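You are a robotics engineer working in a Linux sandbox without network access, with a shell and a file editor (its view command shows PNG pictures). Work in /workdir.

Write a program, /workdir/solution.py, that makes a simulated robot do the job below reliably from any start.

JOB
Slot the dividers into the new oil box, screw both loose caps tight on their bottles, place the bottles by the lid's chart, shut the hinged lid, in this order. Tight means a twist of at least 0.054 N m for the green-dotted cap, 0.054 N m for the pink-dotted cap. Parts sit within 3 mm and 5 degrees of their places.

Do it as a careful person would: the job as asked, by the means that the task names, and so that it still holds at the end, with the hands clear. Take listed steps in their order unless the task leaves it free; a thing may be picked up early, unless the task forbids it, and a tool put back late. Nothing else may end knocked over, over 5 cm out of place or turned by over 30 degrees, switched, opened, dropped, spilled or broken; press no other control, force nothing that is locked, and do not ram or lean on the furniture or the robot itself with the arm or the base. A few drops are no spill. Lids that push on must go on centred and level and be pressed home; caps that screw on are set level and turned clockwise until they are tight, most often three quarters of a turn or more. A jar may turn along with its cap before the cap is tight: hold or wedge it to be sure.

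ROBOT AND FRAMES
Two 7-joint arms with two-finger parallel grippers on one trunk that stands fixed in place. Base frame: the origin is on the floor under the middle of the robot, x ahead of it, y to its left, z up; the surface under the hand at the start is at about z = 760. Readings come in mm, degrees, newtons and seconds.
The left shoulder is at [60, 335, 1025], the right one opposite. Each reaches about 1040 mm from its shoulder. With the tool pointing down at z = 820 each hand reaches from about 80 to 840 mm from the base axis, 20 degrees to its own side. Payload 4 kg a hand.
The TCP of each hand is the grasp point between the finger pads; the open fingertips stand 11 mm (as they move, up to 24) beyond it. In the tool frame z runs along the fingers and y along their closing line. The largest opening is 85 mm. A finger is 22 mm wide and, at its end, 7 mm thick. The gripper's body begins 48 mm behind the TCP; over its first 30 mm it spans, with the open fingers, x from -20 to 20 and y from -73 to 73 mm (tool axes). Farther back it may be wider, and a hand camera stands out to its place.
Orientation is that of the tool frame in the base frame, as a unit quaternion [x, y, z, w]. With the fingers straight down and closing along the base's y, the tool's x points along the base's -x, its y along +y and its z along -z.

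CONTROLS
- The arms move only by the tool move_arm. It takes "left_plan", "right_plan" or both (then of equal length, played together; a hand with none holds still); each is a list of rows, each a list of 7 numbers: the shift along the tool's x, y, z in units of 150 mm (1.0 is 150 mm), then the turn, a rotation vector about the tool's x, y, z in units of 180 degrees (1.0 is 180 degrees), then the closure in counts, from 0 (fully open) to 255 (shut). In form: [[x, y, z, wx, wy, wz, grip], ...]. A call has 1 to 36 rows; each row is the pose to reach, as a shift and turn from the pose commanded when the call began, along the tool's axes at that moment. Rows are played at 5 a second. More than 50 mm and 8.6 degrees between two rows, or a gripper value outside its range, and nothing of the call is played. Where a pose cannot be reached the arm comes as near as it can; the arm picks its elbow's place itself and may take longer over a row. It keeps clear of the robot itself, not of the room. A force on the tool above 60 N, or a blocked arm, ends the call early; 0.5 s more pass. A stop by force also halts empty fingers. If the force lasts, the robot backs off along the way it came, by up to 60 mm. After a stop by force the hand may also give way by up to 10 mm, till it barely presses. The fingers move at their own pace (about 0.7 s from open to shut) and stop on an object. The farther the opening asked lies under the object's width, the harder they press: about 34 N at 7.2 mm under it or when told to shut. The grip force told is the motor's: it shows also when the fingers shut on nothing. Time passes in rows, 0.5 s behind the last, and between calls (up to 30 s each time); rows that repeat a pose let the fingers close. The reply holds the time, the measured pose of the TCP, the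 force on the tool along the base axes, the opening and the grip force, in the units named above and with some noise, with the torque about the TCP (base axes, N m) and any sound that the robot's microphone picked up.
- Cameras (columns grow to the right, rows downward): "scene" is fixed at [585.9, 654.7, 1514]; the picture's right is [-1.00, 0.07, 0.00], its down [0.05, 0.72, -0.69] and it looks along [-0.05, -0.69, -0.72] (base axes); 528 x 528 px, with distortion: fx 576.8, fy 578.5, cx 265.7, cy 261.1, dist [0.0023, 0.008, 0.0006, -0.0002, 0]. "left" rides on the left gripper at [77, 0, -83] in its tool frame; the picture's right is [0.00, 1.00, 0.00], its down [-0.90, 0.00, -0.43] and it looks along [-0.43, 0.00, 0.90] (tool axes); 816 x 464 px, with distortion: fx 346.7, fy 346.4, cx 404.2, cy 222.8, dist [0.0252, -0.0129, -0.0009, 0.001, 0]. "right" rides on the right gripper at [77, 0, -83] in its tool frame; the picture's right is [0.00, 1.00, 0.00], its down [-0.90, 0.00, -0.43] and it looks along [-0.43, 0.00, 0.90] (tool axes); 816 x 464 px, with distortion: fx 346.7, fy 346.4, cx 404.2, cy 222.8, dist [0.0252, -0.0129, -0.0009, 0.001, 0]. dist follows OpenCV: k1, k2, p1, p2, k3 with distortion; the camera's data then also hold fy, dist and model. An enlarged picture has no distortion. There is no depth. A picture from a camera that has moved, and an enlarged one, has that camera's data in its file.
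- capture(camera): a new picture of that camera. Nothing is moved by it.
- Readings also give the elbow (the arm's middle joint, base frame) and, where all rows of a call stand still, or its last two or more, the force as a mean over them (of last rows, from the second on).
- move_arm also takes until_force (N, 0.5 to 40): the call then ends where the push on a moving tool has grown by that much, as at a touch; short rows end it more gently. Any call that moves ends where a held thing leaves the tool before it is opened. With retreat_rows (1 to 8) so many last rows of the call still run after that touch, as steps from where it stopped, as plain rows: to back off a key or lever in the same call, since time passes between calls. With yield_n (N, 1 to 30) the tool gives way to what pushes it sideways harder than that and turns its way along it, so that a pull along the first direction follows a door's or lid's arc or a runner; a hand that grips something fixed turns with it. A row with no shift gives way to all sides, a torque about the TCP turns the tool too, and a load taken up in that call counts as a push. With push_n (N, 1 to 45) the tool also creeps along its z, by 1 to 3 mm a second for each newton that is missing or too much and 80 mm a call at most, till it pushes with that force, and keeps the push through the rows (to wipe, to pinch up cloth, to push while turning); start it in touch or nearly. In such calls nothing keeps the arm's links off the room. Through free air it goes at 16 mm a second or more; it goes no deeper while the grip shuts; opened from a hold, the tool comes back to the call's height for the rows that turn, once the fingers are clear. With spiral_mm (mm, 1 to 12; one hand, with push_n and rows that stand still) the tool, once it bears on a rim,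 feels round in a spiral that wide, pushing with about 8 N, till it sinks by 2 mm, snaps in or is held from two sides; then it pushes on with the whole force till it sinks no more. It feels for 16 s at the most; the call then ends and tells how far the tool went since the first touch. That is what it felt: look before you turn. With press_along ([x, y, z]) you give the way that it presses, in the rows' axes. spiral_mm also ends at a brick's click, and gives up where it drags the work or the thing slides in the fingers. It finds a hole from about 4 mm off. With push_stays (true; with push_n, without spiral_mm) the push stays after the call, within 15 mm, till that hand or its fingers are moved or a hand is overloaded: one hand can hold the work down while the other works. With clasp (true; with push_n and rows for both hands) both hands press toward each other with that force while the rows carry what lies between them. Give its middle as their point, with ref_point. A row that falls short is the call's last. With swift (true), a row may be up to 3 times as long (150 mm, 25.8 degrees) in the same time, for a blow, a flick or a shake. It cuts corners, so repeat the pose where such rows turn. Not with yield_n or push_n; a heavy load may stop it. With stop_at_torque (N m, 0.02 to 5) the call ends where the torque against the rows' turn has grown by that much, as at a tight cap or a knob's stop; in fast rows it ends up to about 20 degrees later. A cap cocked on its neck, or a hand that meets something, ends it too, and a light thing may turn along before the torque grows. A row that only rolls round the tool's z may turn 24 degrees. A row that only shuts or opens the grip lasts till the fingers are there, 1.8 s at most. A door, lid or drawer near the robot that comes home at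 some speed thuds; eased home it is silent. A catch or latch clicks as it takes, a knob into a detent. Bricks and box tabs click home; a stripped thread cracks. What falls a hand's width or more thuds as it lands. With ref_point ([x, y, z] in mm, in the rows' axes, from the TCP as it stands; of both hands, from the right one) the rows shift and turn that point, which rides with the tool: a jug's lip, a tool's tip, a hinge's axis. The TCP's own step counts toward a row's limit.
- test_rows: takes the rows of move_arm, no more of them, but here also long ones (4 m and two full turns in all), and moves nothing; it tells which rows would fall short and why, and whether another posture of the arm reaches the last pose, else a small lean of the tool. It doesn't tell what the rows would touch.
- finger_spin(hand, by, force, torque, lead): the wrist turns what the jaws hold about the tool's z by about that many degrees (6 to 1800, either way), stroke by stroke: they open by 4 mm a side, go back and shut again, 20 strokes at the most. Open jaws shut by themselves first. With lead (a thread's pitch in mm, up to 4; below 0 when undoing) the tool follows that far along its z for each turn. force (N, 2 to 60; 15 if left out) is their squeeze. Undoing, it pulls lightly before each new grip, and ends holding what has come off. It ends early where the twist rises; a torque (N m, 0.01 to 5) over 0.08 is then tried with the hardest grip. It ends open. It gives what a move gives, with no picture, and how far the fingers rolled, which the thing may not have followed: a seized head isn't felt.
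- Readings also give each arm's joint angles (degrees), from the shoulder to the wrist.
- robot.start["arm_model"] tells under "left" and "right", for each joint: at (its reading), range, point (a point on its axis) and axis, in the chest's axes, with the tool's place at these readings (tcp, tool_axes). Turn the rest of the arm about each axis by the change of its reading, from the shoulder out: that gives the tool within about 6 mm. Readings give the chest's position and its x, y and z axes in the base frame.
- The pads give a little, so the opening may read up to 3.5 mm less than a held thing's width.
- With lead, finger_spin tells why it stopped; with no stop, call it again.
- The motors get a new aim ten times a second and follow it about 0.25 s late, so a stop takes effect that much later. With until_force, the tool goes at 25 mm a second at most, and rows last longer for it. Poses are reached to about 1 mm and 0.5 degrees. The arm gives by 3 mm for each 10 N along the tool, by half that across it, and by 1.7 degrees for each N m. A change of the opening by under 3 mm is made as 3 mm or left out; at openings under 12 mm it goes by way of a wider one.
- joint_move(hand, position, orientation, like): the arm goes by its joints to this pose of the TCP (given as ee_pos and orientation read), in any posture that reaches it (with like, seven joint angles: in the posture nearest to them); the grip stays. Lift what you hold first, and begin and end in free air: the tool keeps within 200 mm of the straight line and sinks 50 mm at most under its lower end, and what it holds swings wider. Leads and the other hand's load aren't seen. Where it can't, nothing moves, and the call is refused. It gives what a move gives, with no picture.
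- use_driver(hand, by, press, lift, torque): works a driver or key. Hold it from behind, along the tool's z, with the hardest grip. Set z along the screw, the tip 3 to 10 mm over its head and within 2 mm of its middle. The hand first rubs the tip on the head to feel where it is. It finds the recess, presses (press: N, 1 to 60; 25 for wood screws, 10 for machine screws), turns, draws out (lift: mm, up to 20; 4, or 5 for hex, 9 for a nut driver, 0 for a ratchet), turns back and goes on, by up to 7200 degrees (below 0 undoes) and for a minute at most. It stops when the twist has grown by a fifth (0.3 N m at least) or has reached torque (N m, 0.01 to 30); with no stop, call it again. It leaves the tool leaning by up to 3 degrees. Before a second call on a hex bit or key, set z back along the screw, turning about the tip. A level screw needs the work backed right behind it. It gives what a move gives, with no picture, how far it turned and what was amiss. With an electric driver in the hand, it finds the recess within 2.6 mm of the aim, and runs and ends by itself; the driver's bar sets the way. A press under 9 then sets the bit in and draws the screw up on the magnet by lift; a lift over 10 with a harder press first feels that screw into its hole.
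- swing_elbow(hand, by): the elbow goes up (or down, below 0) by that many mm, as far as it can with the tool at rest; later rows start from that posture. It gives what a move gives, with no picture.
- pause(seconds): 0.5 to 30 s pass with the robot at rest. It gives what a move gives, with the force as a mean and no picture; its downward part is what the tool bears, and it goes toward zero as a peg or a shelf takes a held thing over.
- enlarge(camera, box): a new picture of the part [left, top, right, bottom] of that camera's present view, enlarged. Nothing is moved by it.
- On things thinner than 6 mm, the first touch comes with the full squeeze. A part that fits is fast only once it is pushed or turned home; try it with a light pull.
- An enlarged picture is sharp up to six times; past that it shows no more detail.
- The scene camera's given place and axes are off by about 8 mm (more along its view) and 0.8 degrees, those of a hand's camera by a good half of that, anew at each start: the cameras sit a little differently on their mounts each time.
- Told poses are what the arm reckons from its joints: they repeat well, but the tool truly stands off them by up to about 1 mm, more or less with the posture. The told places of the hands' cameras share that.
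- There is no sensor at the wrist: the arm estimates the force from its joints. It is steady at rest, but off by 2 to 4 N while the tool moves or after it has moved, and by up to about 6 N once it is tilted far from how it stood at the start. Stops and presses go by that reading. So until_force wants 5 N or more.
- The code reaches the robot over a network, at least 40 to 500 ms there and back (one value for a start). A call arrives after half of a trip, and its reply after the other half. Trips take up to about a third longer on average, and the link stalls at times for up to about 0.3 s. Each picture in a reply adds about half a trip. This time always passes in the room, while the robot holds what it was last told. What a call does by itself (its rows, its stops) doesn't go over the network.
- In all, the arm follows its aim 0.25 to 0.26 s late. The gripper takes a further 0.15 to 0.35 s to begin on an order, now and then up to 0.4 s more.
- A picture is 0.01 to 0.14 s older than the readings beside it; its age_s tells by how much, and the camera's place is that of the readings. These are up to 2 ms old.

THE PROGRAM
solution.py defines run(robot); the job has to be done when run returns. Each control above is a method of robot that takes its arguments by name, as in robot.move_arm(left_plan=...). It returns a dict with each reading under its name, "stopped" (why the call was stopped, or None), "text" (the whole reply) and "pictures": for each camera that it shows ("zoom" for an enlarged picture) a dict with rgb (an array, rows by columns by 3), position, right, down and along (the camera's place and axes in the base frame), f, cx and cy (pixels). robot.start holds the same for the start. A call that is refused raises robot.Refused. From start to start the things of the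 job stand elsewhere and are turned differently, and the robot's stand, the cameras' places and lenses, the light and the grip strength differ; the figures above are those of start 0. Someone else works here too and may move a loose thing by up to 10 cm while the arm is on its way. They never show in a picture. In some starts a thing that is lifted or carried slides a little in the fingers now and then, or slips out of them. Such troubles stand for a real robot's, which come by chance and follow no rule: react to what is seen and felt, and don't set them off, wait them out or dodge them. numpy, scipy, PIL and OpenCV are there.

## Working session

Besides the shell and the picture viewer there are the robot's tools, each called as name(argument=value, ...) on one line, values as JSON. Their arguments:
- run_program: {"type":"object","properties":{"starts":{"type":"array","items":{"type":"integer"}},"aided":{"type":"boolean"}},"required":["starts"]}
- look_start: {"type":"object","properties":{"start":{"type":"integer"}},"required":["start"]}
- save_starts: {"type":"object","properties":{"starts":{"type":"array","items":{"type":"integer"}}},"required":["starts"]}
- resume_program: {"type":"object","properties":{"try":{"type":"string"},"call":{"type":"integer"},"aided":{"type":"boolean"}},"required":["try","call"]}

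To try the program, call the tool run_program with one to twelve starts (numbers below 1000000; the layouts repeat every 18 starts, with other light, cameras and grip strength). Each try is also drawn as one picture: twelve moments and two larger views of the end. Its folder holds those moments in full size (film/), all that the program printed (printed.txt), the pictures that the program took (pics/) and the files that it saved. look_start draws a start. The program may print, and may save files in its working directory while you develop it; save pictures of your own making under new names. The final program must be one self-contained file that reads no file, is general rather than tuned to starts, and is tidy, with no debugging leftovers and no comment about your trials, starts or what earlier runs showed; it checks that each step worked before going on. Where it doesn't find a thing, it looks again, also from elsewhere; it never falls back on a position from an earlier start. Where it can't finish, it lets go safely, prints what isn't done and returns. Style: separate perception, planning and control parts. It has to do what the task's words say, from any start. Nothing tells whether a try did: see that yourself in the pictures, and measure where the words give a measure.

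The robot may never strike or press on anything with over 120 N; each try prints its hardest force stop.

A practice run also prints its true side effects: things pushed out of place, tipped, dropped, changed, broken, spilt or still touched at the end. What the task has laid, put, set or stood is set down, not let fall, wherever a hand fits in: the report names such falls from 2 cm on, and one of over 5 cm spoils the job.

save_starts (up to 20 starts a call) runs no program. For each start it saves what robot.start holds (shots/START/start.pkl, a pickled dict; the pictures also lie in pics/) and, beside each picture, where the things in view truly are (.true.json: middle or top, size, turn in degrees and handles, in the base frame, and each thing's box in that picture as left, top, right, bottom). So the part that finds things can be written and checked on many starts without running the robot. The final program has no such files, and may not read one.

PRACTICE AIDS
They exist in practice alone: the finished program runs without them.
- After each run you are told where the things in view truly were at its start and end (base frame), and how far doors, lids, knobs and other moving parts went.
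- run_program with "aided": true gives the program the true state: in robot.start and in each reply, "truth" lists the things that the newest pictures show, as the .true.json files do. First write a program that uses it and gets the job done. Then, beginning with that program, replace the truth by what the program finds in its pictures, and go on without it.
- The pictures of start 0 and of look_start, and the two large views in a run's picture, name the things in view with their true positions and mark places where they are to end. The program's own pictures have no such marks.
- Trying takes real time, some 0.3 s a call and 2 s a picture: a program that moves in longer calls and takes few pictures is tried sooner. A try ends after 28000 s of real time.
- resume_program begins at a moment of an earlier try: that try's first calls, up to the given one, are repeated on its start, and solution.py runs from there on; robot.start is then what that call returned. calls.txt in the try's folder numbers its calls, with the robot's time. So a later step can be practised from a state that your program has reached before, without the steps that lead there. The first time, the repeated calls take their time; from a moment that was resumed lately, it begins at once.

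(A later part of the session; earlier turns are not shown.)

```bash
cd /workdir && ls && wc -l src/* && cat build.sh && cat src/00_head.py src/20_perception.py
```

```text
__pycache__
build.sh
dev
lg.sh
pics
runs
shots
solution.py
src
start0
tmp
  236 src/00_head.py
  545 src/20_perception.py
  380 src/30_planning.py
  183 src/40_control.py
  454 src/50_job.py
 1798 total
#!/bin/bash
# ./build.sh        final program;  ./build.sh spy [exp]   with logging
cd /workdir
cat src/00_head.py src/20_perception.py src/30_planning.py src/40_control.py src/50_job.py > solution.py
for f in "$@"; do cat dev/$f.py >> solution.py; done
python -m py_compile solution.py && wc -l solution.py
"""Fill the oil box: slot the dividers, cap two bottles, place all nine by the chart, shut the lid.

The file has five parts: the shapes of the things, perception, planning, control and the job.
Lengths are in mm, angles in degrees, all in the robot's base frame unless said otherwise.
"""
from contextlib import suppress
from dataclasses import dataclass, field, replace
from itertools import product

import cv2
import numpy as np
from scipy.ndimage import gaussian_filter1d, maximum_filter
from scipy.optimize import least_squares, linear_sum_assignment
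from scipy.spatial.transform import Rotation


# ======================================================================================
# Geometry and the shapes of the things
# ======================================================================================

UP = np.array([0.0, 0.0, 1.0])

TABLE_Z = 760.0
MAT_Z = TABLE_Z + 9.0
FLOOR_Z = MAT_Z + 5.0                   # the floor inside the box
RIM_Z = MAT_Z + 44.3
BOX_HALF = np.array([65.5, 61.0])       # front to back, side to side
WALL = 8.0
CELL_PITCH = np.array([39.5, 36.6])
HINGE_X = 66.5
LID_LENGTH, LID_DEPTH, LID_OPEN = 132.0, 46.0, 108.0
CHART_DEPTH, CHART_ROWS, CHART_PITCH, CHART_DOT = 41.0, (37.5, 68.0, 98.5), 33.0, 10.5

LONG, SHORT = 122.0, 113.0              # long dividers have their notches up and go in first
DIVIDER_HEIGHT, DIVIDER_THICKNESS, HOLDER_LENGTH = 32.0, 3.0, 80.0

BODY_RADIUS, NECK_RADIUS, DROPPER_RADIUS, CAP_RADIUS, DOT_RADIUS = 12.5, 7.0, 6.4, 10.5, 8.3
HEIGHT = {"bottle": 60.0, "open": 56.0, "cap": 17.0}
CAP_REST = 46.0                         # height of a cap's rim on the neck before it is turned

PAD_HALF, TIP = 11.0, 24.0              # half a pad's width; how far it reaches beyond the TCP
CAMERA_AT = np.array([77.0, 0.0, -83.0])
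CAMERA_ALONG = np.array([-0.43, 0.0, 0.903])


class Setback(Exception):
    """An action went wrong in a way that a fresh look and another try may mend."""


class Unfinished(Exception):
    """A step of the job cannot be completed."""


def wrap(angle):
    return (angle + 180.0) % 360.0 - 180.0


def heading(angle):
    return np.array([np.cos(np.radians(angle)), np.sin(np.radians(angle)), 0.0])


def azimuth(vector):
    return float(np.degrees(np.arctan2(vector[1], vector[0])))


def norm(vector):
    return np.linalg.norm(vector, axis=-1)


def unit(vector):
    return vector / norm(vector)[..., None]


def lattice(low, high, step):
    ticks = [np.linspace(a, b, int(np.ceil(abs(b - a) / step)) + 1) for a, b in zip(low, high)]
    return np.array(list(product(*ticks)))


def rotation(vector):
    return Rotation.from_rotvec(vector, degrees=True).as_matrix()


def rotation_vector(matrix):
    return Rotation.from_matrix(matrix).as_rotvec(degrees=True)


def pose(point, side, lean=0.0, tilt=0.0):
    """A hand pose: the TCP, the compass angle of the camera's side of the hand, the lean of the
    fingertips toward that side, and their tilt along the closing line."""
    return np.array([*point, side, lean, tilt], float)


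def axes(hand_pose):
    """The tool's axes, as columns, in that pose."""
    side, lean, tilt = hand_pose[3:]
    return Rotation.from_euler("ZYX", [side, -lean, tilt + 180.0], degrees=True).as_matrix()


def shifted(hand_pose, shift):
    return hand_pose + np.r_[shift, 0.0, 0.0, 0.0]


def raised(hand_pose, height):
    return shifted(hand_pose, height * UP)


def in_tool(hand_pose, points):
    return (points - hand_pose[:3]) @ axes(hand_pose)


def fingertip(opening):
    """How far beyond the TCP the pads reach at that opening."""
    return float(np.interp(opening, [25.0, 45.0, 65.0, 85.0], [TIP, 21.7, 17.5, 11.0]))


def finger_shape(opening):
    """Points that outline one finger and its links, in the tool frame."""
    tip, jaw, knuckle = fingertip(opening), opening / 2, 66.0 + 11.0 * opening / 85.0
    strips = [((jaw, tip), (jaw, tip - 37.0), PAD_HALF), ((jaw + 7.0, tip), (jaw + 7.0, tip - 37.0), PAD_HALF),
              ((jaw + 13.5, tip - 6.0), (jaw + 13.5, tip - 32.0), 7.0),
              ((jaw + 13.5, tip - 32.0), (jaw + 32.0, tip - 45.0), 16.0),
              ((jaw + 32.0, tip - 45.0), (knuckle, -52.0), 23.0)]
    return np.array([[x, *(np.array(a) + u * (np.array(b) - a))] for a, b, half in strips
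                     for x in np.linspace(-half, half, 5) for u in np.linspace(0.0, 1.0, 7)])


def hand_shape(opening):
    """Points that outline the hand in the tool frame."""
    finger = finger_shape(opening)
    knuckle = finger[-1, 1]
    blocks = [((-24, -knuckle, -100), (24, knuckle, -50)),              # linkage
              ((62, -26, -128), (106, 26, -85)),                        # camera
              ((-60, -26, -126), (-20, 26, -76)),                       # block across from it
              ((-48, -64, -190), (82, 64, -138)),                       # vision module
              ((-48, -48, -330), (48, 48, -100))]                       # wrist
    return np.vstack([finger, finger * [1, -1, 1]] + [lattice(*block, 24.0) for block in blocks])


@dataclass(eq=False)
class Box:
    centre: np.ndarray                  # x, y
    yaw: float

    @property
    def axes(self):
        return rotation(self.yaw * UP)

    def place(self, points):
        return np.r_[self.centre, 0.0] + points @ self.axes.T

    def point(self, x, y, z):
        return self.place(np.array([x, y, z]))

    def local(self, point):
        return (point - np.r_[self.centre, 0.0]) @ self.axes

    def holds(self, point):
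        return bool(np.all(np.abs(self.local(point)[:2]) < BOX_HALF))

    def cell(self, number):
        """The middle of a cell's floor; they are numbered row by row from the front right."""
        return self.point(*(CELL_PITCH * [number // 3 - 1, number % 3 - 1]), FLOOR_Z)

    def lid_axes(self, angle):
        """From the hinge to the lid's front edge, across, and out through its top."""
        return self.axes @ rotation([0.0, angle, 0.0]) * [-1.0, 1.0, 1.0]

    def lid_point(self, angle, along, across, out):
        return self.point(HINGE_X, 0.0, RIM_Z) + self.lid_axes(angle) @ [along, across, out]

    def slots(self):
        """The four dividers as they are to stand, in their order; each points to the front or right."""
        x, y = CELL_PITCH / 2
        z = FLOOR_Z + DIVIDER_HEIGHT
        return ([Divider(self.point(0.0, s * y, z), self.yaw + 180.0, LONG) for s in (1, -1)]
                + [Divider(self.point(s * x, 0.0, z), self.yaw - 90.0, SHORT) for s in (1, -1)])


@dataclass(eq=False)
class Mat:
    centre: np.ndarray
    half: np.ndarray
    yaw: float

    def margin(self, points):
        """How far inside the mat's outline the points lie."""
        local = (points - np.r_[self.centre, 0.0]) @ rotation(self.yaw * UP)
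        return np.min(self.half - np.abs(local[..., :2]), axis=-1)


@dataclass(eq=False)
class Divider:
    top: np.ndarray                     # the middle of its upper edge
    yaw: float
    length: float


@dataclass(eq=False)
class Item:
    kind: str                           # a key of HEIGHT: capped bottle, open bottle or loose cap
    base: np.ndarray
    axis: np.ndarray                    # from its base to its top
    colour: np.ndarray = None
    number: int = None                  # of its dot on the chart, and so of its cell

    @property
    def top(self):
        return self.base + HEIGHT[self.kind] * self.axis

    @property
    def middle(self):
        return (self.base + self.top) / 2

    @property
    def radius(self):
        return CAP_RADIUS if self.kind == "cap" else BODY_RADIUS

    @property
    def upright(self):
        return self.axis[2] > 0.9

    @property
    def lying(self):
        return abs(self.axis[2]) < 0.5


@dataclass(eq=False)
class World:
    box: Box = None
    mat: Mat = None
    lid: float = LID_OPEN
    seated: int = 0                     # how many of the box's slots are filled
    dividers: list = field(default_factory=list)
    holders: list = field(default_factory=list)
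    items: list = field(default_factory=list)


# ======================================================================================
# Perception
# ======================================================================================

class Camera:
    """A hand's camera: how it really sits on its mount, and how the grey mat looks to it."""

    def __init__(self):
        self.mount = np.zeros(6)        # shift and turn off its told pose, in the tool's axes
        self.grey = np.full(3, 110.0)


class View:
    """One picture. Its colours count in units of the mat's; where the fingers show it has none."""

    def __init__(self, camera, picture, hand_pose, opening):
        self.camera, self.picture, self.tool = camera, picture, axes(hand_pose)
        self.rgb = picture["rgb"].astype(np.float32)
        finger = finger_shape(opening)
        for part, mirror in product((finger[:70], finger[70:105], finger[105:]), (1.0, -1.0)):
            pixels = self.project(hand_pose[:3] + part * [1.0, mirror, 1.0] @ self.tool.T)
            cv2.fillConvexPoly(self.rgb, cv2.convexHull(np.clip(pixels, -3e3, 3e3).astype(np.int32)), (np.nan,) * 3)

    @property
    def position(self):
        return self.picture["position"] + self.tool @ self.camera.mount[:3]

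    @property
    def turn(self):
        return rotation(self.tool @ self.camera.mount[3:])

    def project(self, points):
        picture = self.picture
        local = (points - self.position) @ (self.turn @ np.c_[picture["right"], picture["down"], picture["along"]])
        x, y = np.clip(np.moveaxis(local[..., :2] / np.maximum(local[..., 2:], 1.0), -1, 0), -1.6, 1.6)
        if "dist" in picture:
            k1, k2, p1, p2, k3 = picture["dist"]
            r2 = np.minimum(x * x + y * y, 2.5)
            swell = 1.0 + r2 * (k1 + r2 * (k2 + r2 * k3)) + 2 * (p1 * y + p2 * x)
            x, y = x * swell + p2 * r2, y * swell + p1 * r2
        return np.stack([picture["cx"] + picture["f"] * x, picture["cy"] + picture.get("fy", picture["f"]) * y], -1)

    def colours(self, points):
        """The colours seen at a list or a table of points; NaN where they are out of sight."""
        pixels = self.project(points).astype(np.float32)
        seen = cv2.remap(self.rgb, pixels.reshape(-1, *pixels.shape[-2:]), None, cv2.INTER_LINEAR,
                         borderMode=cv2.BORDER_CONSTANT, borderValue=(np.nan,) * 3)
        return seen.reshape(points.shape) / self.camera.grey.astype(np.float32)


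def zoom_box(sample, hand_pose, target, half):
    """The part of a hand camera's picture, like the sample, that shows the target."""
    size, ray = np.array(sample["rgb"].shape[1::-1]), in_tool(hand_pose, target) - CAMERA_AT
    right, down = np.array([0.0, 1.0, 0.0]), np.cross(CAMERA_ALONG, [0.0, 1.0, 0.0])
    scale = sample["f"] / (ray @ CAMERA_ALONG)
    reach = size * np.clip(scale * half / size[0], 1.0 / 12.0, 0.5)
    middle = np.clip([sample["cx"] + scale * ray @ right, sample["cy"] + scale * ray @ down], reach, size - reach)
    return [int(edge) for edge in np.r_[middle - reach, middle + reach]]


class Mosaic:
    """Several pictures from one place, the sharpest first."""

    def __init__(self, views):
        self.views, self.position = views, views[0].position

    def colours(self, points):
        seen = self.views[0].colours(points)
        for view in self.views[1:]:
            if np.isnan(seen).any():
                seen = np.where(np.isnan(seen), view.colours(points), seen)
        return seen


class Sheet:
    """A level grid of points, to which pictures are rectified."""

    def __init__(self, low, high, step):
        self.step = step
        self.xy = np.stack(np.meshgrid(*(np.arange(a, b, step) for a, b in zip(low, high)), indexing="ij"), -1)

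    def at(self, height):
        return np.dstack([self.xy, np.full(self.xy.shape[:2], height)])

    def offsets(self, reach):
        """The points of a filter's window, from its middle."""
        ticks = self.step * np.arange(-(reach // self.step), reach // self.step + 1)
        return np.stack(np.meshgrid(ticks, ticks, indexing="ij"), -1)

    def ring(self, inner, outer):
        radius = norm(self.offsets(outer))
        return ((inner <= radius) & (radius <= outer)).astype(np.uint8)

    def patches(self, mask):
        """The rectangle round each patch of the mask: middle, length, width and direction."""
        for outline in cv2.findContours(mask.astype(np.uint8), cv2.RETR_EXTERNAL, cv2.CHAIN_APPROX_SIMPLE)[0]:
            middle, sides, angle = cv2.minAreaRect(self.xy[outline[:, 0, 1], outline[:, 0, 0]].astype(np.float32))
            yield np.array(middle), max(sides), min(sides), angle + 90.0 * (sides[1] > sides[0])


def mean_over(image, window):
    """The mean in a window round each point, of the part that is in sight."""
    seen = np.isfinite(image)
    total, share = (cv2.filter2D(layer.astype(np.float32), -1, (window / window.sum()).astype(np.float32),
                                 borderType=cv2.BORDER_CONSTANT) for layer in (np.where(seen, image, 0.0), seen))
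    return np.where(share > 0.6, total / np.maximum(share, 0.6), np.nan)


def ramp(value, low, high):
    return np.clip((value - low) / (high - low), 0.0, 1.0)


def warmth(colours):
    return colours[..., 0] - colours[..., 2]


def whiteness(colours):
    return np.minimum(np.minimum(colours[..., 0], colours[..., 1]), colours[..., 2])


def greyness(colours):
    """Zero on white, grey and black, and the lower the stronger a colour is."""
    return whiteness(colours) + whiteness(-colours)


def saturation(colours):
    return greyness(colours) / (whiteness(-colours) - 0.05)


def paleness(colours):
    """Like whiteness, but lower on light colours."""
    return np.maximum(whiteness(colours) + 0.5 * greyness(colours), 0.0)


def amber(colours):
    """Near 1 on the dark brown glass of the bottles."""
    red, green, _ = np.moveaxis(colours + 0.03, -1, 0)
    return ramp(red / green, 1.2, 1.5) * ramp(-red, -1.3, -0.9)


def tint(colour):
    """A colour as a point that moves little when the light gets brighter or dimmer."""
    level = colour.mean() + 0.15
    return np.r_[colour / level, 0.35 * np.log(level)]


def woodiness(colours):
    """Near 1 on pale wood; near 0 on the mat, on white things and on strong colours."""
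    red, green, blue = np.moveaxis(colours + 0.03, -1, 0)
    return ramp(red / blue, 1.15, 1.35) * ramp(blue / red, 0.25, 0.35) * ramp(green / red, 0.62, 0.72)
< truncated lines 412-531 >
...le + span, normal * (-1 if inner else 1), 3.5)
        edges.append(edge.only(np.abs(np.abs(edge.points @ along) - CELL_PITCH[1 - axis] / 2) > 6.0 * inner))
    return sum(edges[1:], edges[0])


def fit_box(views, box, calibrate=False):
    """The box fitted to its rim in these views, or None. Can find the camera's mount as well."""
    camera = views[0].camera
    numbers = np.r_[box.centre, box.yaw, camera.mount]
    slack = np.r_[30.0, 30.0, 10.0, np.repeat([3.0, 0.4], 3)][:9 if calibrate else 3]
    for reach in (11.0, 5.0, 2.0, 1.2):
        sightings = []
        for view, inner in product(views, (False, True)[:1 + (reach < 3.0)]):
            rim = rim_edges(inner)
            edges = Edges(box.place(rim.points), rim.along @ box.axes.T, rim.outward @ box.axes.T)
            _, fall, normals = trace(view, edges, whiteness if inner else warmth, reach)
            good = fall > (0.08 if inner else 0.25)
            sightings.append((view, rim.only(good), normals[good] @ view.turn))

        def misses(trial):
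            camera.mount = np.r_[trial, numbers[len(trial):]][3:]
            there = Box(trial[:2], trial[2])
            return np.concatenate([np.sum((there.place(rim.points) - view.position) * (normals @ view.turn.T), axis=1)
                                   for view, rim, normals in sightings])

        numbers[:len(slack)] = settle(misses, numbers[:len(slack)], slack, reach / 3.0)
        box = Box(numbers[:2].copy(), numbers[2])
    close = np.abs(misses(numbers)) < 0.8
    support = np.abs(np.vstack([rim.outward for _, rim, _ in sightings])[close, :2]).sum(axis=0)
    return box if np.all(support > 25 * len(views)) else None


def locate_box(view, guess):
    """The box where it was, or else wherever it now stands in the picture; or None."""
    box = fit_box([view], guess)
    if box is None:
        guess = spot_box(view)
        box = guess and fit_box([view], guess)
    return box


def find_mat(views, box):
    """The grey mat that the box stands on, or None."""
    sheet = Sheet(box.centre - 450.0, box.centre + 450.0, 2.0)
    seen = np.array([view.colours(sheet.at(MAT_Z)) for view in views])
    grey = np.any((saturation(seen) < 0.17) & (np.abs(whiteness(seen) - 0.9) < 0.4), axis=0)
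    grey &= ~np.any((warmth(seen) > 0.9) & (woodiness(seen) < 0.2) & (saturation(seen) > 0.7), axis=0)
    grey = cv2.morphologyEx(grey.astype(np.uint8), cv2.MORPH_OPEN, sheet.ring(0.0, 10.0))
    for middle, length, width, yaw in sorted(sheet.patches(grey), key=lambda patch: -patch[1] * patch[2]):
        mat = Mat(middle, np.array([length, width]) / 2 + 1.0, yaw)
        if mat.margin(box.point(0.0, 0.0, MAT_Z)) > BOX_HALF.min():
            return mat
    return None


def read_chart(view, box):
    """The colours of the chart's nine dots, by row and column of the box, or None."""
    turns = np.linspace(0.0, 2 * np.pi, 12, endpoint=False)
    places = list(product(CHART_ROWS, CHART_PITCH * np.array([-1.0, 0.0, 1.0])))

    def dots(angle, radius):
        return [round_edge(box.lid_point(angle, *place, CHART_DEPTH), *box.lid_axes(angle).T[:2], radius, turns)
                for place in places]

    angle, shift, contrast = best_match(
        [view], LID_OPEN + np.arange(-8.0, 8.5), lambda a, _: sum(dots(a, CHART_DOT)[1:], dots(a, CHART_DOT)[0]),
        DOT_FEATURES, 4.0, 1.0)
    colours = np.array([np.median(view.colours(dot.points + shift), axis=0) for dot in dots(angle, 0.55 * CHART_DOT)])
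    return colours if contrast > 0.2 and np.isfinite(colours).all() else None


# ---- the dividers ----------------------------------------------------------------------

def divider_outline(divider, eye):
    """The edges of a standing divider against the mat; its holder hides the middle part."""
    frame, half = rotation(divider.yaw * UP), np.array([divider.length, DIVIDER_THICKNESS, DIVIDER_HEIGHT]) / 2
    middle, edges = divider.top - half[2] * UP, []
    local = (eye - middle) @ frame
    for axis, *signs in product(range(3), (-1.0, 1.0), (-1.0, 1.0)):
        corner, along = np.insert(signs, axis, 0.0), np.eye(3)[axis] * (half[axis] - 0.8)
        if np.sum(corner * local > half) == 1:
            edges.append(straight_edge(*(middle + frame @ (corner * half + s * along) for s in (-1.0, 1.0)),
                                       frame @ corner, (3.0, 0.3, 2.0)[axis]))
    edges = sum(edges[1:], edges[0])
    return edges.only(np.abs((edges.points - middle) @ frame[:, 0]) > HOLDER_LENGTH / 2 + 5.0)


def fit_divider(views, guesses, reach):
    """The standing divider that fits the pictures best near one of the guesses, or None."""
    for spread, step in ((np.arange(-4.0, 4.1, 2.0), 1.0), (np.arange(-1.5, 1.6, 0.5), 0.3)):
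        divider, shift, contrast = best_match(
            views, [replace(guess, yaw=guess.yaw + turn) for guess in guesses for turn in spread],
            divider_outline, [woodiness], reach, step)
        guesses, reach = [replace(divider, top=divider.top + shift)], 1.5
    return guesses[0] if contrast > 0.3 else None


def find_dividers(views, world):
    """The dividers that stand on the mat, and all the places where a holder may be."""
    box, dividers, holders = world.box, [], []
    sheet = Sheet(world.mat.centre - world.mat.half.max(), world.mat.centre + world.mat.half.max(), 1.0)
    points = sheet.at(MAT_Z + 12.0)
    wood = np.array([woodiness(view.colours(points)) for view in views])
    wood = ((np.nanmin(np.nan_to_num(wood, nan=1.0), axis=0) > 0.5) & np.isfinite(wood).any(axis=0)
            & (world.mat.margin(points) > 4.0) & (np.abs(box.local(points)[..., 1]) > BOX_HALF[1] + 30.0))
    for middle, length, width, yaw in sheet.patches(cv2.morphologyEx(wood.astype(np.uint8), cv2.MORPH_CLOSE, sheet.ring(0.0, 3.0))):
        if length > 0.75 * HOLDER_LENGTH:
            top = np.r_[middle, MAT_Z + DIVIDER_HEIGHT]
            divider = fit_divider(views, [Divider(top, yaw, size) for size in (LONG, SHORT)], 9.0)
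            holders.append(Divider(top, yaw, HOLDER_LENGTH))
            dividers += [divider] * (divider is not None)
    return dividers, holders


def end_offset(view, top, along, length):
    """How much farther along than thought a held divider is, told by its end over the mat; or None."""
    end = top + length / 2 * along
    corner = end - (DIVIDER_HEIGHT - 2.0 if (view.position - end) @ along > 0 else 2.0) * UP
    across = np.cross(UP, along)
    _, fall, normals = trace(view, straight_edge(corner - 0.6 * across, corner + 0.6 * across, along, 0.3), woodiness, 6.0)
    if np.median(fall) < 0.4:
        return None
    return float(np.median(normals @ (view.position - corner) / (normals @ along)))


# ---- bottles and caps ------------------------------------------------------------------

def ground_at(world, point):
    if world.box.holds(point):
        return FLOOR_Z
    return MAT_Z if world.mat.margin(point) > -6.0 else TABLE_Z


def item_scores(colours, sheet, kind):
    """For each point of a rectified picture, how well it passes for the top of such an item.

    A cap shows a white ring round a dot, an open bottle a white disc in dark glass, and a
    lying cap or bottle a white patch with nothing white around it.
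    """
    def least(image, inner, outer):
        return cv2.erode(cv2.dilate(np.nan_to_num(image, nan=-9.0), np.ones((3, 3), np.uint8)), sheet.ring(inner, outer))

    if kind == "lying":
        return least(paleness(colours), 0.0, 6.5) - np.fmax(mean_over(paleness(colours), sheet.ring(16.0, 18.0)), 0.8)
    if kind == "open":
        return least(paleness(colours), 0.0, 5.5) + np.minimum(least(-paleness(colours), 9.0, 10.0), -0.6)
    scores = [least(image, 8.6, 9.6) - mean_over(image, sheet.ring(0.0, 7.0)) for image in (whiteness(colours), greyness(colours))]
    return np.nan_to_num(np.minimum(np.maximum(*scores), least(whiteness(colours), 8.6, 9.6) - 0.5))


def sightings_of_items(view, world):
    """Where one view seems to show an item: its score, its kind and the point of the ground under it."""
    box, found = world.box, []
    sheet = Sheet(box.centre + [-260.0, -180.0], box.centre + [200.0, 470.0], 1.0)
    for kind, height in (*HEIGHT.items(), ("lying", 20.0)):
        points = sheet.at(MAT_Z - 3.0 + height)
        scores = item_scores(view.colours(points), sheet, kind)
        for index in zip(*np.nonzero((scores > 0.12) & (scores == maximum_filter(scores, 15)))):
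            ray = points[index] - view.position
            for ground in (TABLE_Z, MAT_Z, FLOOR_Z)[:2 + (kind == "bottle")]:
                point = view.position + ray * (ground + height - view.position[2]) / ray[2] - height * UP
                if ground_at(world, point) == ground and world.mat.margin(point) > -190.0:
                    found.append((scores[index], kind, point))
    return found


def top_outline(item, _):
    """The edge of the dot on a cap, or of the dropper in an open bottle."""
    return round_edge(item.middle + HEIGHT[item.kind] / 2 * UP, *np.eye(3)[:2],
                      DROPPER_RADIUS if item.kind == "open" else DOT_RADIUS, np.linspace(0.0, 2 * np.pi, 32, endpoint=False))


def lying_outline(item, eye):
    """The edges of the white side of a lying item's cap."""
    ends = item.top - HEIGHT["cap"] * item.axis, item.top
    side = unit(np.cross(item.axis, eye - item.top))
    arcs = [round_edge(end, np.cross(side, item.axis), side, CAP_RADIUS, np.linspace(-0.8, 0.8, 8)) for end in ends]
    edges = [replace(arc, outward=np.tile(s * item.axis, (8, 1))) for arc, s in zip(arcs, (-1.0, 1.0))]
    edges += [straight_edge(ends[0] + s * CAP_RADIUS * side + 1.5 * item.axis, ends[1] + s * CAP_RADIUS * side - 1.5 * item.axis,
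                            s * side, 1.5) for s in (-1.0, 1.0)]
    return sum(edges[1:], edges[0])


def lying_item(kind, cap_middle, yaw):
    return Item(kind, cap_middle - (HEIGHT[kind] - HEIGHT["cap"] / 2) * heading(yaw), heading(yaw))


def fit_item(views, item, reach, swing=9.0):
    """The item fitted to the pictures near where it was, or None."""
    features = [paleness] if item.lying or item.kind == "open" else DOT_FEATURES
    for step in (1.0, 0.25):
        shapes = [item]
        if item.lying:
            middle = item.top - HEIGHT["cap"] / 2 * item.axis
            shapes = [lying_item(item.kind, middle, azimuth(item.axis) + turn) for turn in np.arange(-swing, swing + 0.1, 6.0 * step)]
        shape, shift, contrast = best_match(views, shapes, lying_outline if item.lying else top_outline, features, reach, step)
        item, reach, swing = replace(item, base=shape.base + shift, axis=shape.axis), 1.0, 4.5
    return item if contrast > 0.15 else None


def disc_colour(view, middle, axis):
    first, second = np.linalg.svd(axis[None])[2][1:]
    rings = [round_edge(middle, first, second, radius, np.arange(8) * np.pi / 4).points for radius in (2.5, 5.0)]
    return np.median(view.colours(np.vstack(rings)), axis=0)


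def label_colour(views, bottle):
    """The colour of the label, from the view that shows the most of it."""
    for view in sorted(views, key=lambda view: abs(unit(view.position - bottle.base) @ bottle.axis)):
        side = unit(np.cross(bottle.axis, view.position - bottle.base))
        arc = round_edge(bottle.base, np.cross(side, bottle.axis), side, BODY_RADIUS, np.linspace(-0.8, 0.8, 7)).points
        colour = np.median(view.colours(np.vstack([arc + h * bottle.axis for h in range(12, 27, 3)])), axis=0)
        if np.isfinite(colour).all():
            return colour
    return None


def read_standing(views, kind, base):
    """The upright item, or overturned cap, on which at least two of the views agree; or None."""
    fits = [(view, fit_item([view], Item(kind, base, UP), 4.0)) for view in views]
    fits = [(view, fit.base, disc_colour(view, fit.top, UP)) for view, fit in fits if fit is not None]
    fits = [fit for fit in fits if norm(tint(fit[2]) - tint(np.median([other[2] for other in fits], axis=0))) < 0.2]
    if len(fits) < 2:
        return None
    views, bases, colours = zip(*fits)
    item = Item(kind, np.mean(bases, axis=0), UP, np.median(colours, axis=0))
    if kind == "open":
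        return replace(item, colour=label_colour(views, item))
    return Item(kind, item.top, -UP) if kind == "cap" and saturation(item.colour) < 0.2 else item


def read_lying(views, point):
    """The lying item whose cap is over that point of the ground, or None."""
    turns = np.arange(0.0, 360.0, 10.0)
    around = np.array([[point + 20.0 * UP + out * heading(turn) for out in (12.0, 14.0, 16.0)] for turn in turns])
    glass = gaussian_filter1d(np.mean([np.nan_to_num(amber(view.colours(around))) for view in views], axis=(0, 2)), 2.0, mode="wrap")
    if glass.max() > 0.45:
        bottle = fit_item(views, lying_item("bottle", point + BODY_RADIUS * UP, turns[glass.argmax()] + 180.0), 4.0, 24.0)
        return bottle and replace(bottle, colour=label_colour(views, bottle))
    cap = fit_item(views, lying_item("cap", point + CAP_RADIUS * UP, 0.0), 4.0, 90.0)
    if cap is None:
        return None
    slant, sign, view = max(((s * unit(view.position - cap.middle) @ cap.axis, s, view) for view in views for s in (1.0, -1.0)),
                            key=lambda option: option[0])
    if slant < 0.2:
        return None
    dotted = saturation(disc_colour(view, cap.middle + sign * HEIGHT["cap"] / 2 * cap.axis, cap.axis)) > 0.28
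    return lying_item("cap", cap.middle, azimuth(cap.axis * sign) + 180.0 * (not dotted))


def find_items(views, sightings):
    """The bottles and caps among the sightings, a list for each view, that bear a closer look."""
    items, everything = [], [sighting for seen in sightings for sighting in seen]
    for _, kind, point in sorted(everything, key=lambda sighting: (sighting[1] == "lying", -sighting[0])):
        if any(norm((item.top - point)[:2]) < 19.0 for item in items):
            continue
        if kind == "lying":
            showing = [view for view, seen in zip(views, sightings) if any(k == kind and norm(p - point) < 9.0 for _, k, p in seen)]
            item = read_lying(showing, point) if len(showing) > 1 else None
        else:
            item = read_standing(views, kind, point)
        items += [item] * (item is not None)
    return items


def name_items(items, chart):
    """Gives each item whose colour shows the number of its dot on the chart."""
    def match(things, numbers):
        things = [thing for thing in things if thing.colour is not None]
        costs = np.array([[norm(tint(thing.colour) - tint(chart[number])) for number in numbers] for thing in things])
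        for k, choice in zip(*linear_sum_assignment(costs.reshape(len(things), len(numbers)))):
            things[k].number = numbers[choice]

    match([item for item in items if item.kind != "cap"], range(len(chart)))
    match([item for item in items if item.kind == "cap"], [item.number for item in items if item.kind == "open"])
```

```bash
cd /workdir && sed -n 118,245p src/20_perception.py
```

```text
def whiteness(colours):
    return np.minimum(np.minimum(colours[..., 0], colours[..., 1]), colours[..., 2])


def greyness(colours):
    """Zero on white, grey and black, and the lower the stronger a colour is."""
    return whiteness(colours) + whiteness(-colours)


def saturation(colours):
    return greyness(colours) / (whiteness(-colours) - 0.05)


def paleness(colours):
    """Like whiteness, but lower on light colours."""
    return np.maximum(whiteness(colours) + 0.5 * greyness(colours), 0.0)


def amber(colours):
    """Near 1 on the dark brown glass of the bottles."""
    red, green, _ = np.moveaxis(colours + 0.03, -1, 0)
    return ramp(red / green, 1.2, 1.5) * ramp(-red, -1.3, -0.9)


def tint(colour):
    """A colour as a point that moves little when the light gets brighter or dimmer."""
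    level = colour.mean() + 0.15
    return np.r_[colour / level, 0.35 * np.log(level)]


def woodiness(colours):
    """Near 1 on pale wood; near 0 on the mat, on white things and on strong colours."""
    red, green, blue = np.moveaxis(colours + 0.03, -1, 0)
    return ramp(red / blue, 1.15, 1.35) * ramp(blue / red, 0.25, 0.35) * ramp(green / red, 0.62, 0.72)


DOT_FEATURES = (lambda colours: -whiteness(colours), lambda colours: -greyness(colours))


# ---- fitting shapes to edges -----------------------------------------------------------

@dataclass
class Edges:
    """Points on the edges of a shape, with the edges' directions and the way out of the shape."""
    points: np.ndarray
    along: np.ndarray
    outward: np.ndarray

    def __add__(self, other):
        return Edges(*(np.vstack(pair) for pair in zip(vars(self).values(), vars(other).values())))

    def only(self, chosen):
        return Edges(*(part[chosen] for part in vars(self).values()))


def straight_edge(start, end, outward, step):
    points = np.linspace(start, end, max(2, int(norm(end - start) / step)))
    return Edges(points, np.tile(unit(end - start), (len(points), 1)), np.tile(outward, (len(points), 1)))


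def round_edge(middle, first, second, radius, angles):
    outward = np.cos(angles)[:, None] * first + np.sin(angles)[:, None] * second
    return Edges(middle + radius * outward, np.cross(np.cross(first, second), outward), outward)


def across_sight(edges, eye):
    """For each edge point, the way out of the shape as it is seen from there."""
    across = unit(np.cross(edges.along, edges.points - eye))
    return across * np.where(np.sum(across * edges.outward, axis=1) < 0, -1.0, 1.0)[:, None]


def best_match(views, shapes, outline, features, reach, step):
    """Of the shapes, each shifted by up to `reach`, the one whose outline stands out the most.

    Gives that shape, its shift, and the fall of a feature that three quarters of the outline show.
    """
    shifts, best = lattice((-reach, -reach, 0.0), (reach, reach, 0.0), step), (-np.inf,)
    gaps = np.array([-1.0, 1.0])[:, None, None, None, None] * np.array([0.5, 0.8 + 0.5 * step])[:, None, None, None]
    for shape in shapes:
        falls = []
        for view in views:
            edges = outline(shape, view.position)
            inside, outside = view.colours(edges.points + shifts[:, None] + gaps * across_sight(edges, view.position))
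            falls.append(np.max([feature(inside) - feature(outside) for feature in features], axis=0))
        falls = np.concatenate(falls, axis=2)
        seen = np.isfinite(falls).all(axis=0)
        scores = np.nansum(np.clip(falls, -0.3, 0.8), axis=(0, 2)) / np.maximum(seen.sum(axis=1), 0.5 * seen.shape[1])
        k = scores.argmax()
        if scores[k] > best[0]:
            clear = np.percentile(falls[:, k, seen[k]].max(axis=0), 25) if seen[k].mean() > 0.4 else 0.0
            best = (scores[k], shape, shifts[k], clear)
    return best[1:]


def trace(view, edges, feature, reach):
    """Where near each edge point the feature falls most steeply on the way out.

    Gives how far out that is, the size of the fall, and the normal of the plane of sight there.
    """
    rays, across = edges.points - view.position, across_sight(edges, view.position)
    pixel = np.median(norm(rays)) / view.picture["f"]
    blur = max(0.9 * pixel, 0.25)
    offsets = np.arange(-reach - 3 * blur, reach + 3.5 * blur, blur / 2)
    line = edges.points[:, None] + offsets[:, None] * across[:, None]
    profiles = np.mean([feature(view.colours(line + aside * edges.along[:, None])) for aside in (-0.6, 0.0, 0.6)], axis=0)
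    falls = np.nan_to_num(-5.0 * gaussian_filter1d(profiles, 2.0, axis=1, order=1, truncate=3.0))[:, 5:-5]
    peak = 1 + np.argmax(falls[:, 1:-1], axis=1)
    before, fall, after = (falls[np.arange(len(peak)), peak + k] for k in (-1, 0, 1))
    found = offsets[5 + peak] + blur / 2 * np.clip((after - before) / np.maximum(4 * fall - 2 * (before + after), 1e-6), -1, 1)
    fall = np.where((fall >= before) & (fall >= after), fall, 0.0)
    return found, fall, unit(np.cross(edges.along, rays + found[:, None] * across))


def settle(misses, guess, slack, scale):
    """The numbers, within about `slack` of the guess, that make the misses least, outliers aside."""
    def costs(change):
        miss = misses(guess + change * slack) / scale
        return np.r_[np.sign(miss) * np.sqrt(np.log1p(miss ** 2)), change]
    return guess + least_squares(costs, np.zeros(len(guess)), max_nfev=12).x * slack


# ---- the box, the mat and the chart ----------------------------------------------------

def spot_box(view):
    """The rough place of the open box: a wooden rim with none outside it on three sides."""
    sheet = Sheet((250.0, -450.0), (900.0, 450.0), 2.0)
    wood = woodiness(view.colours(sheet.at(RIM_Z)))
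    best = (0.55, None)
```

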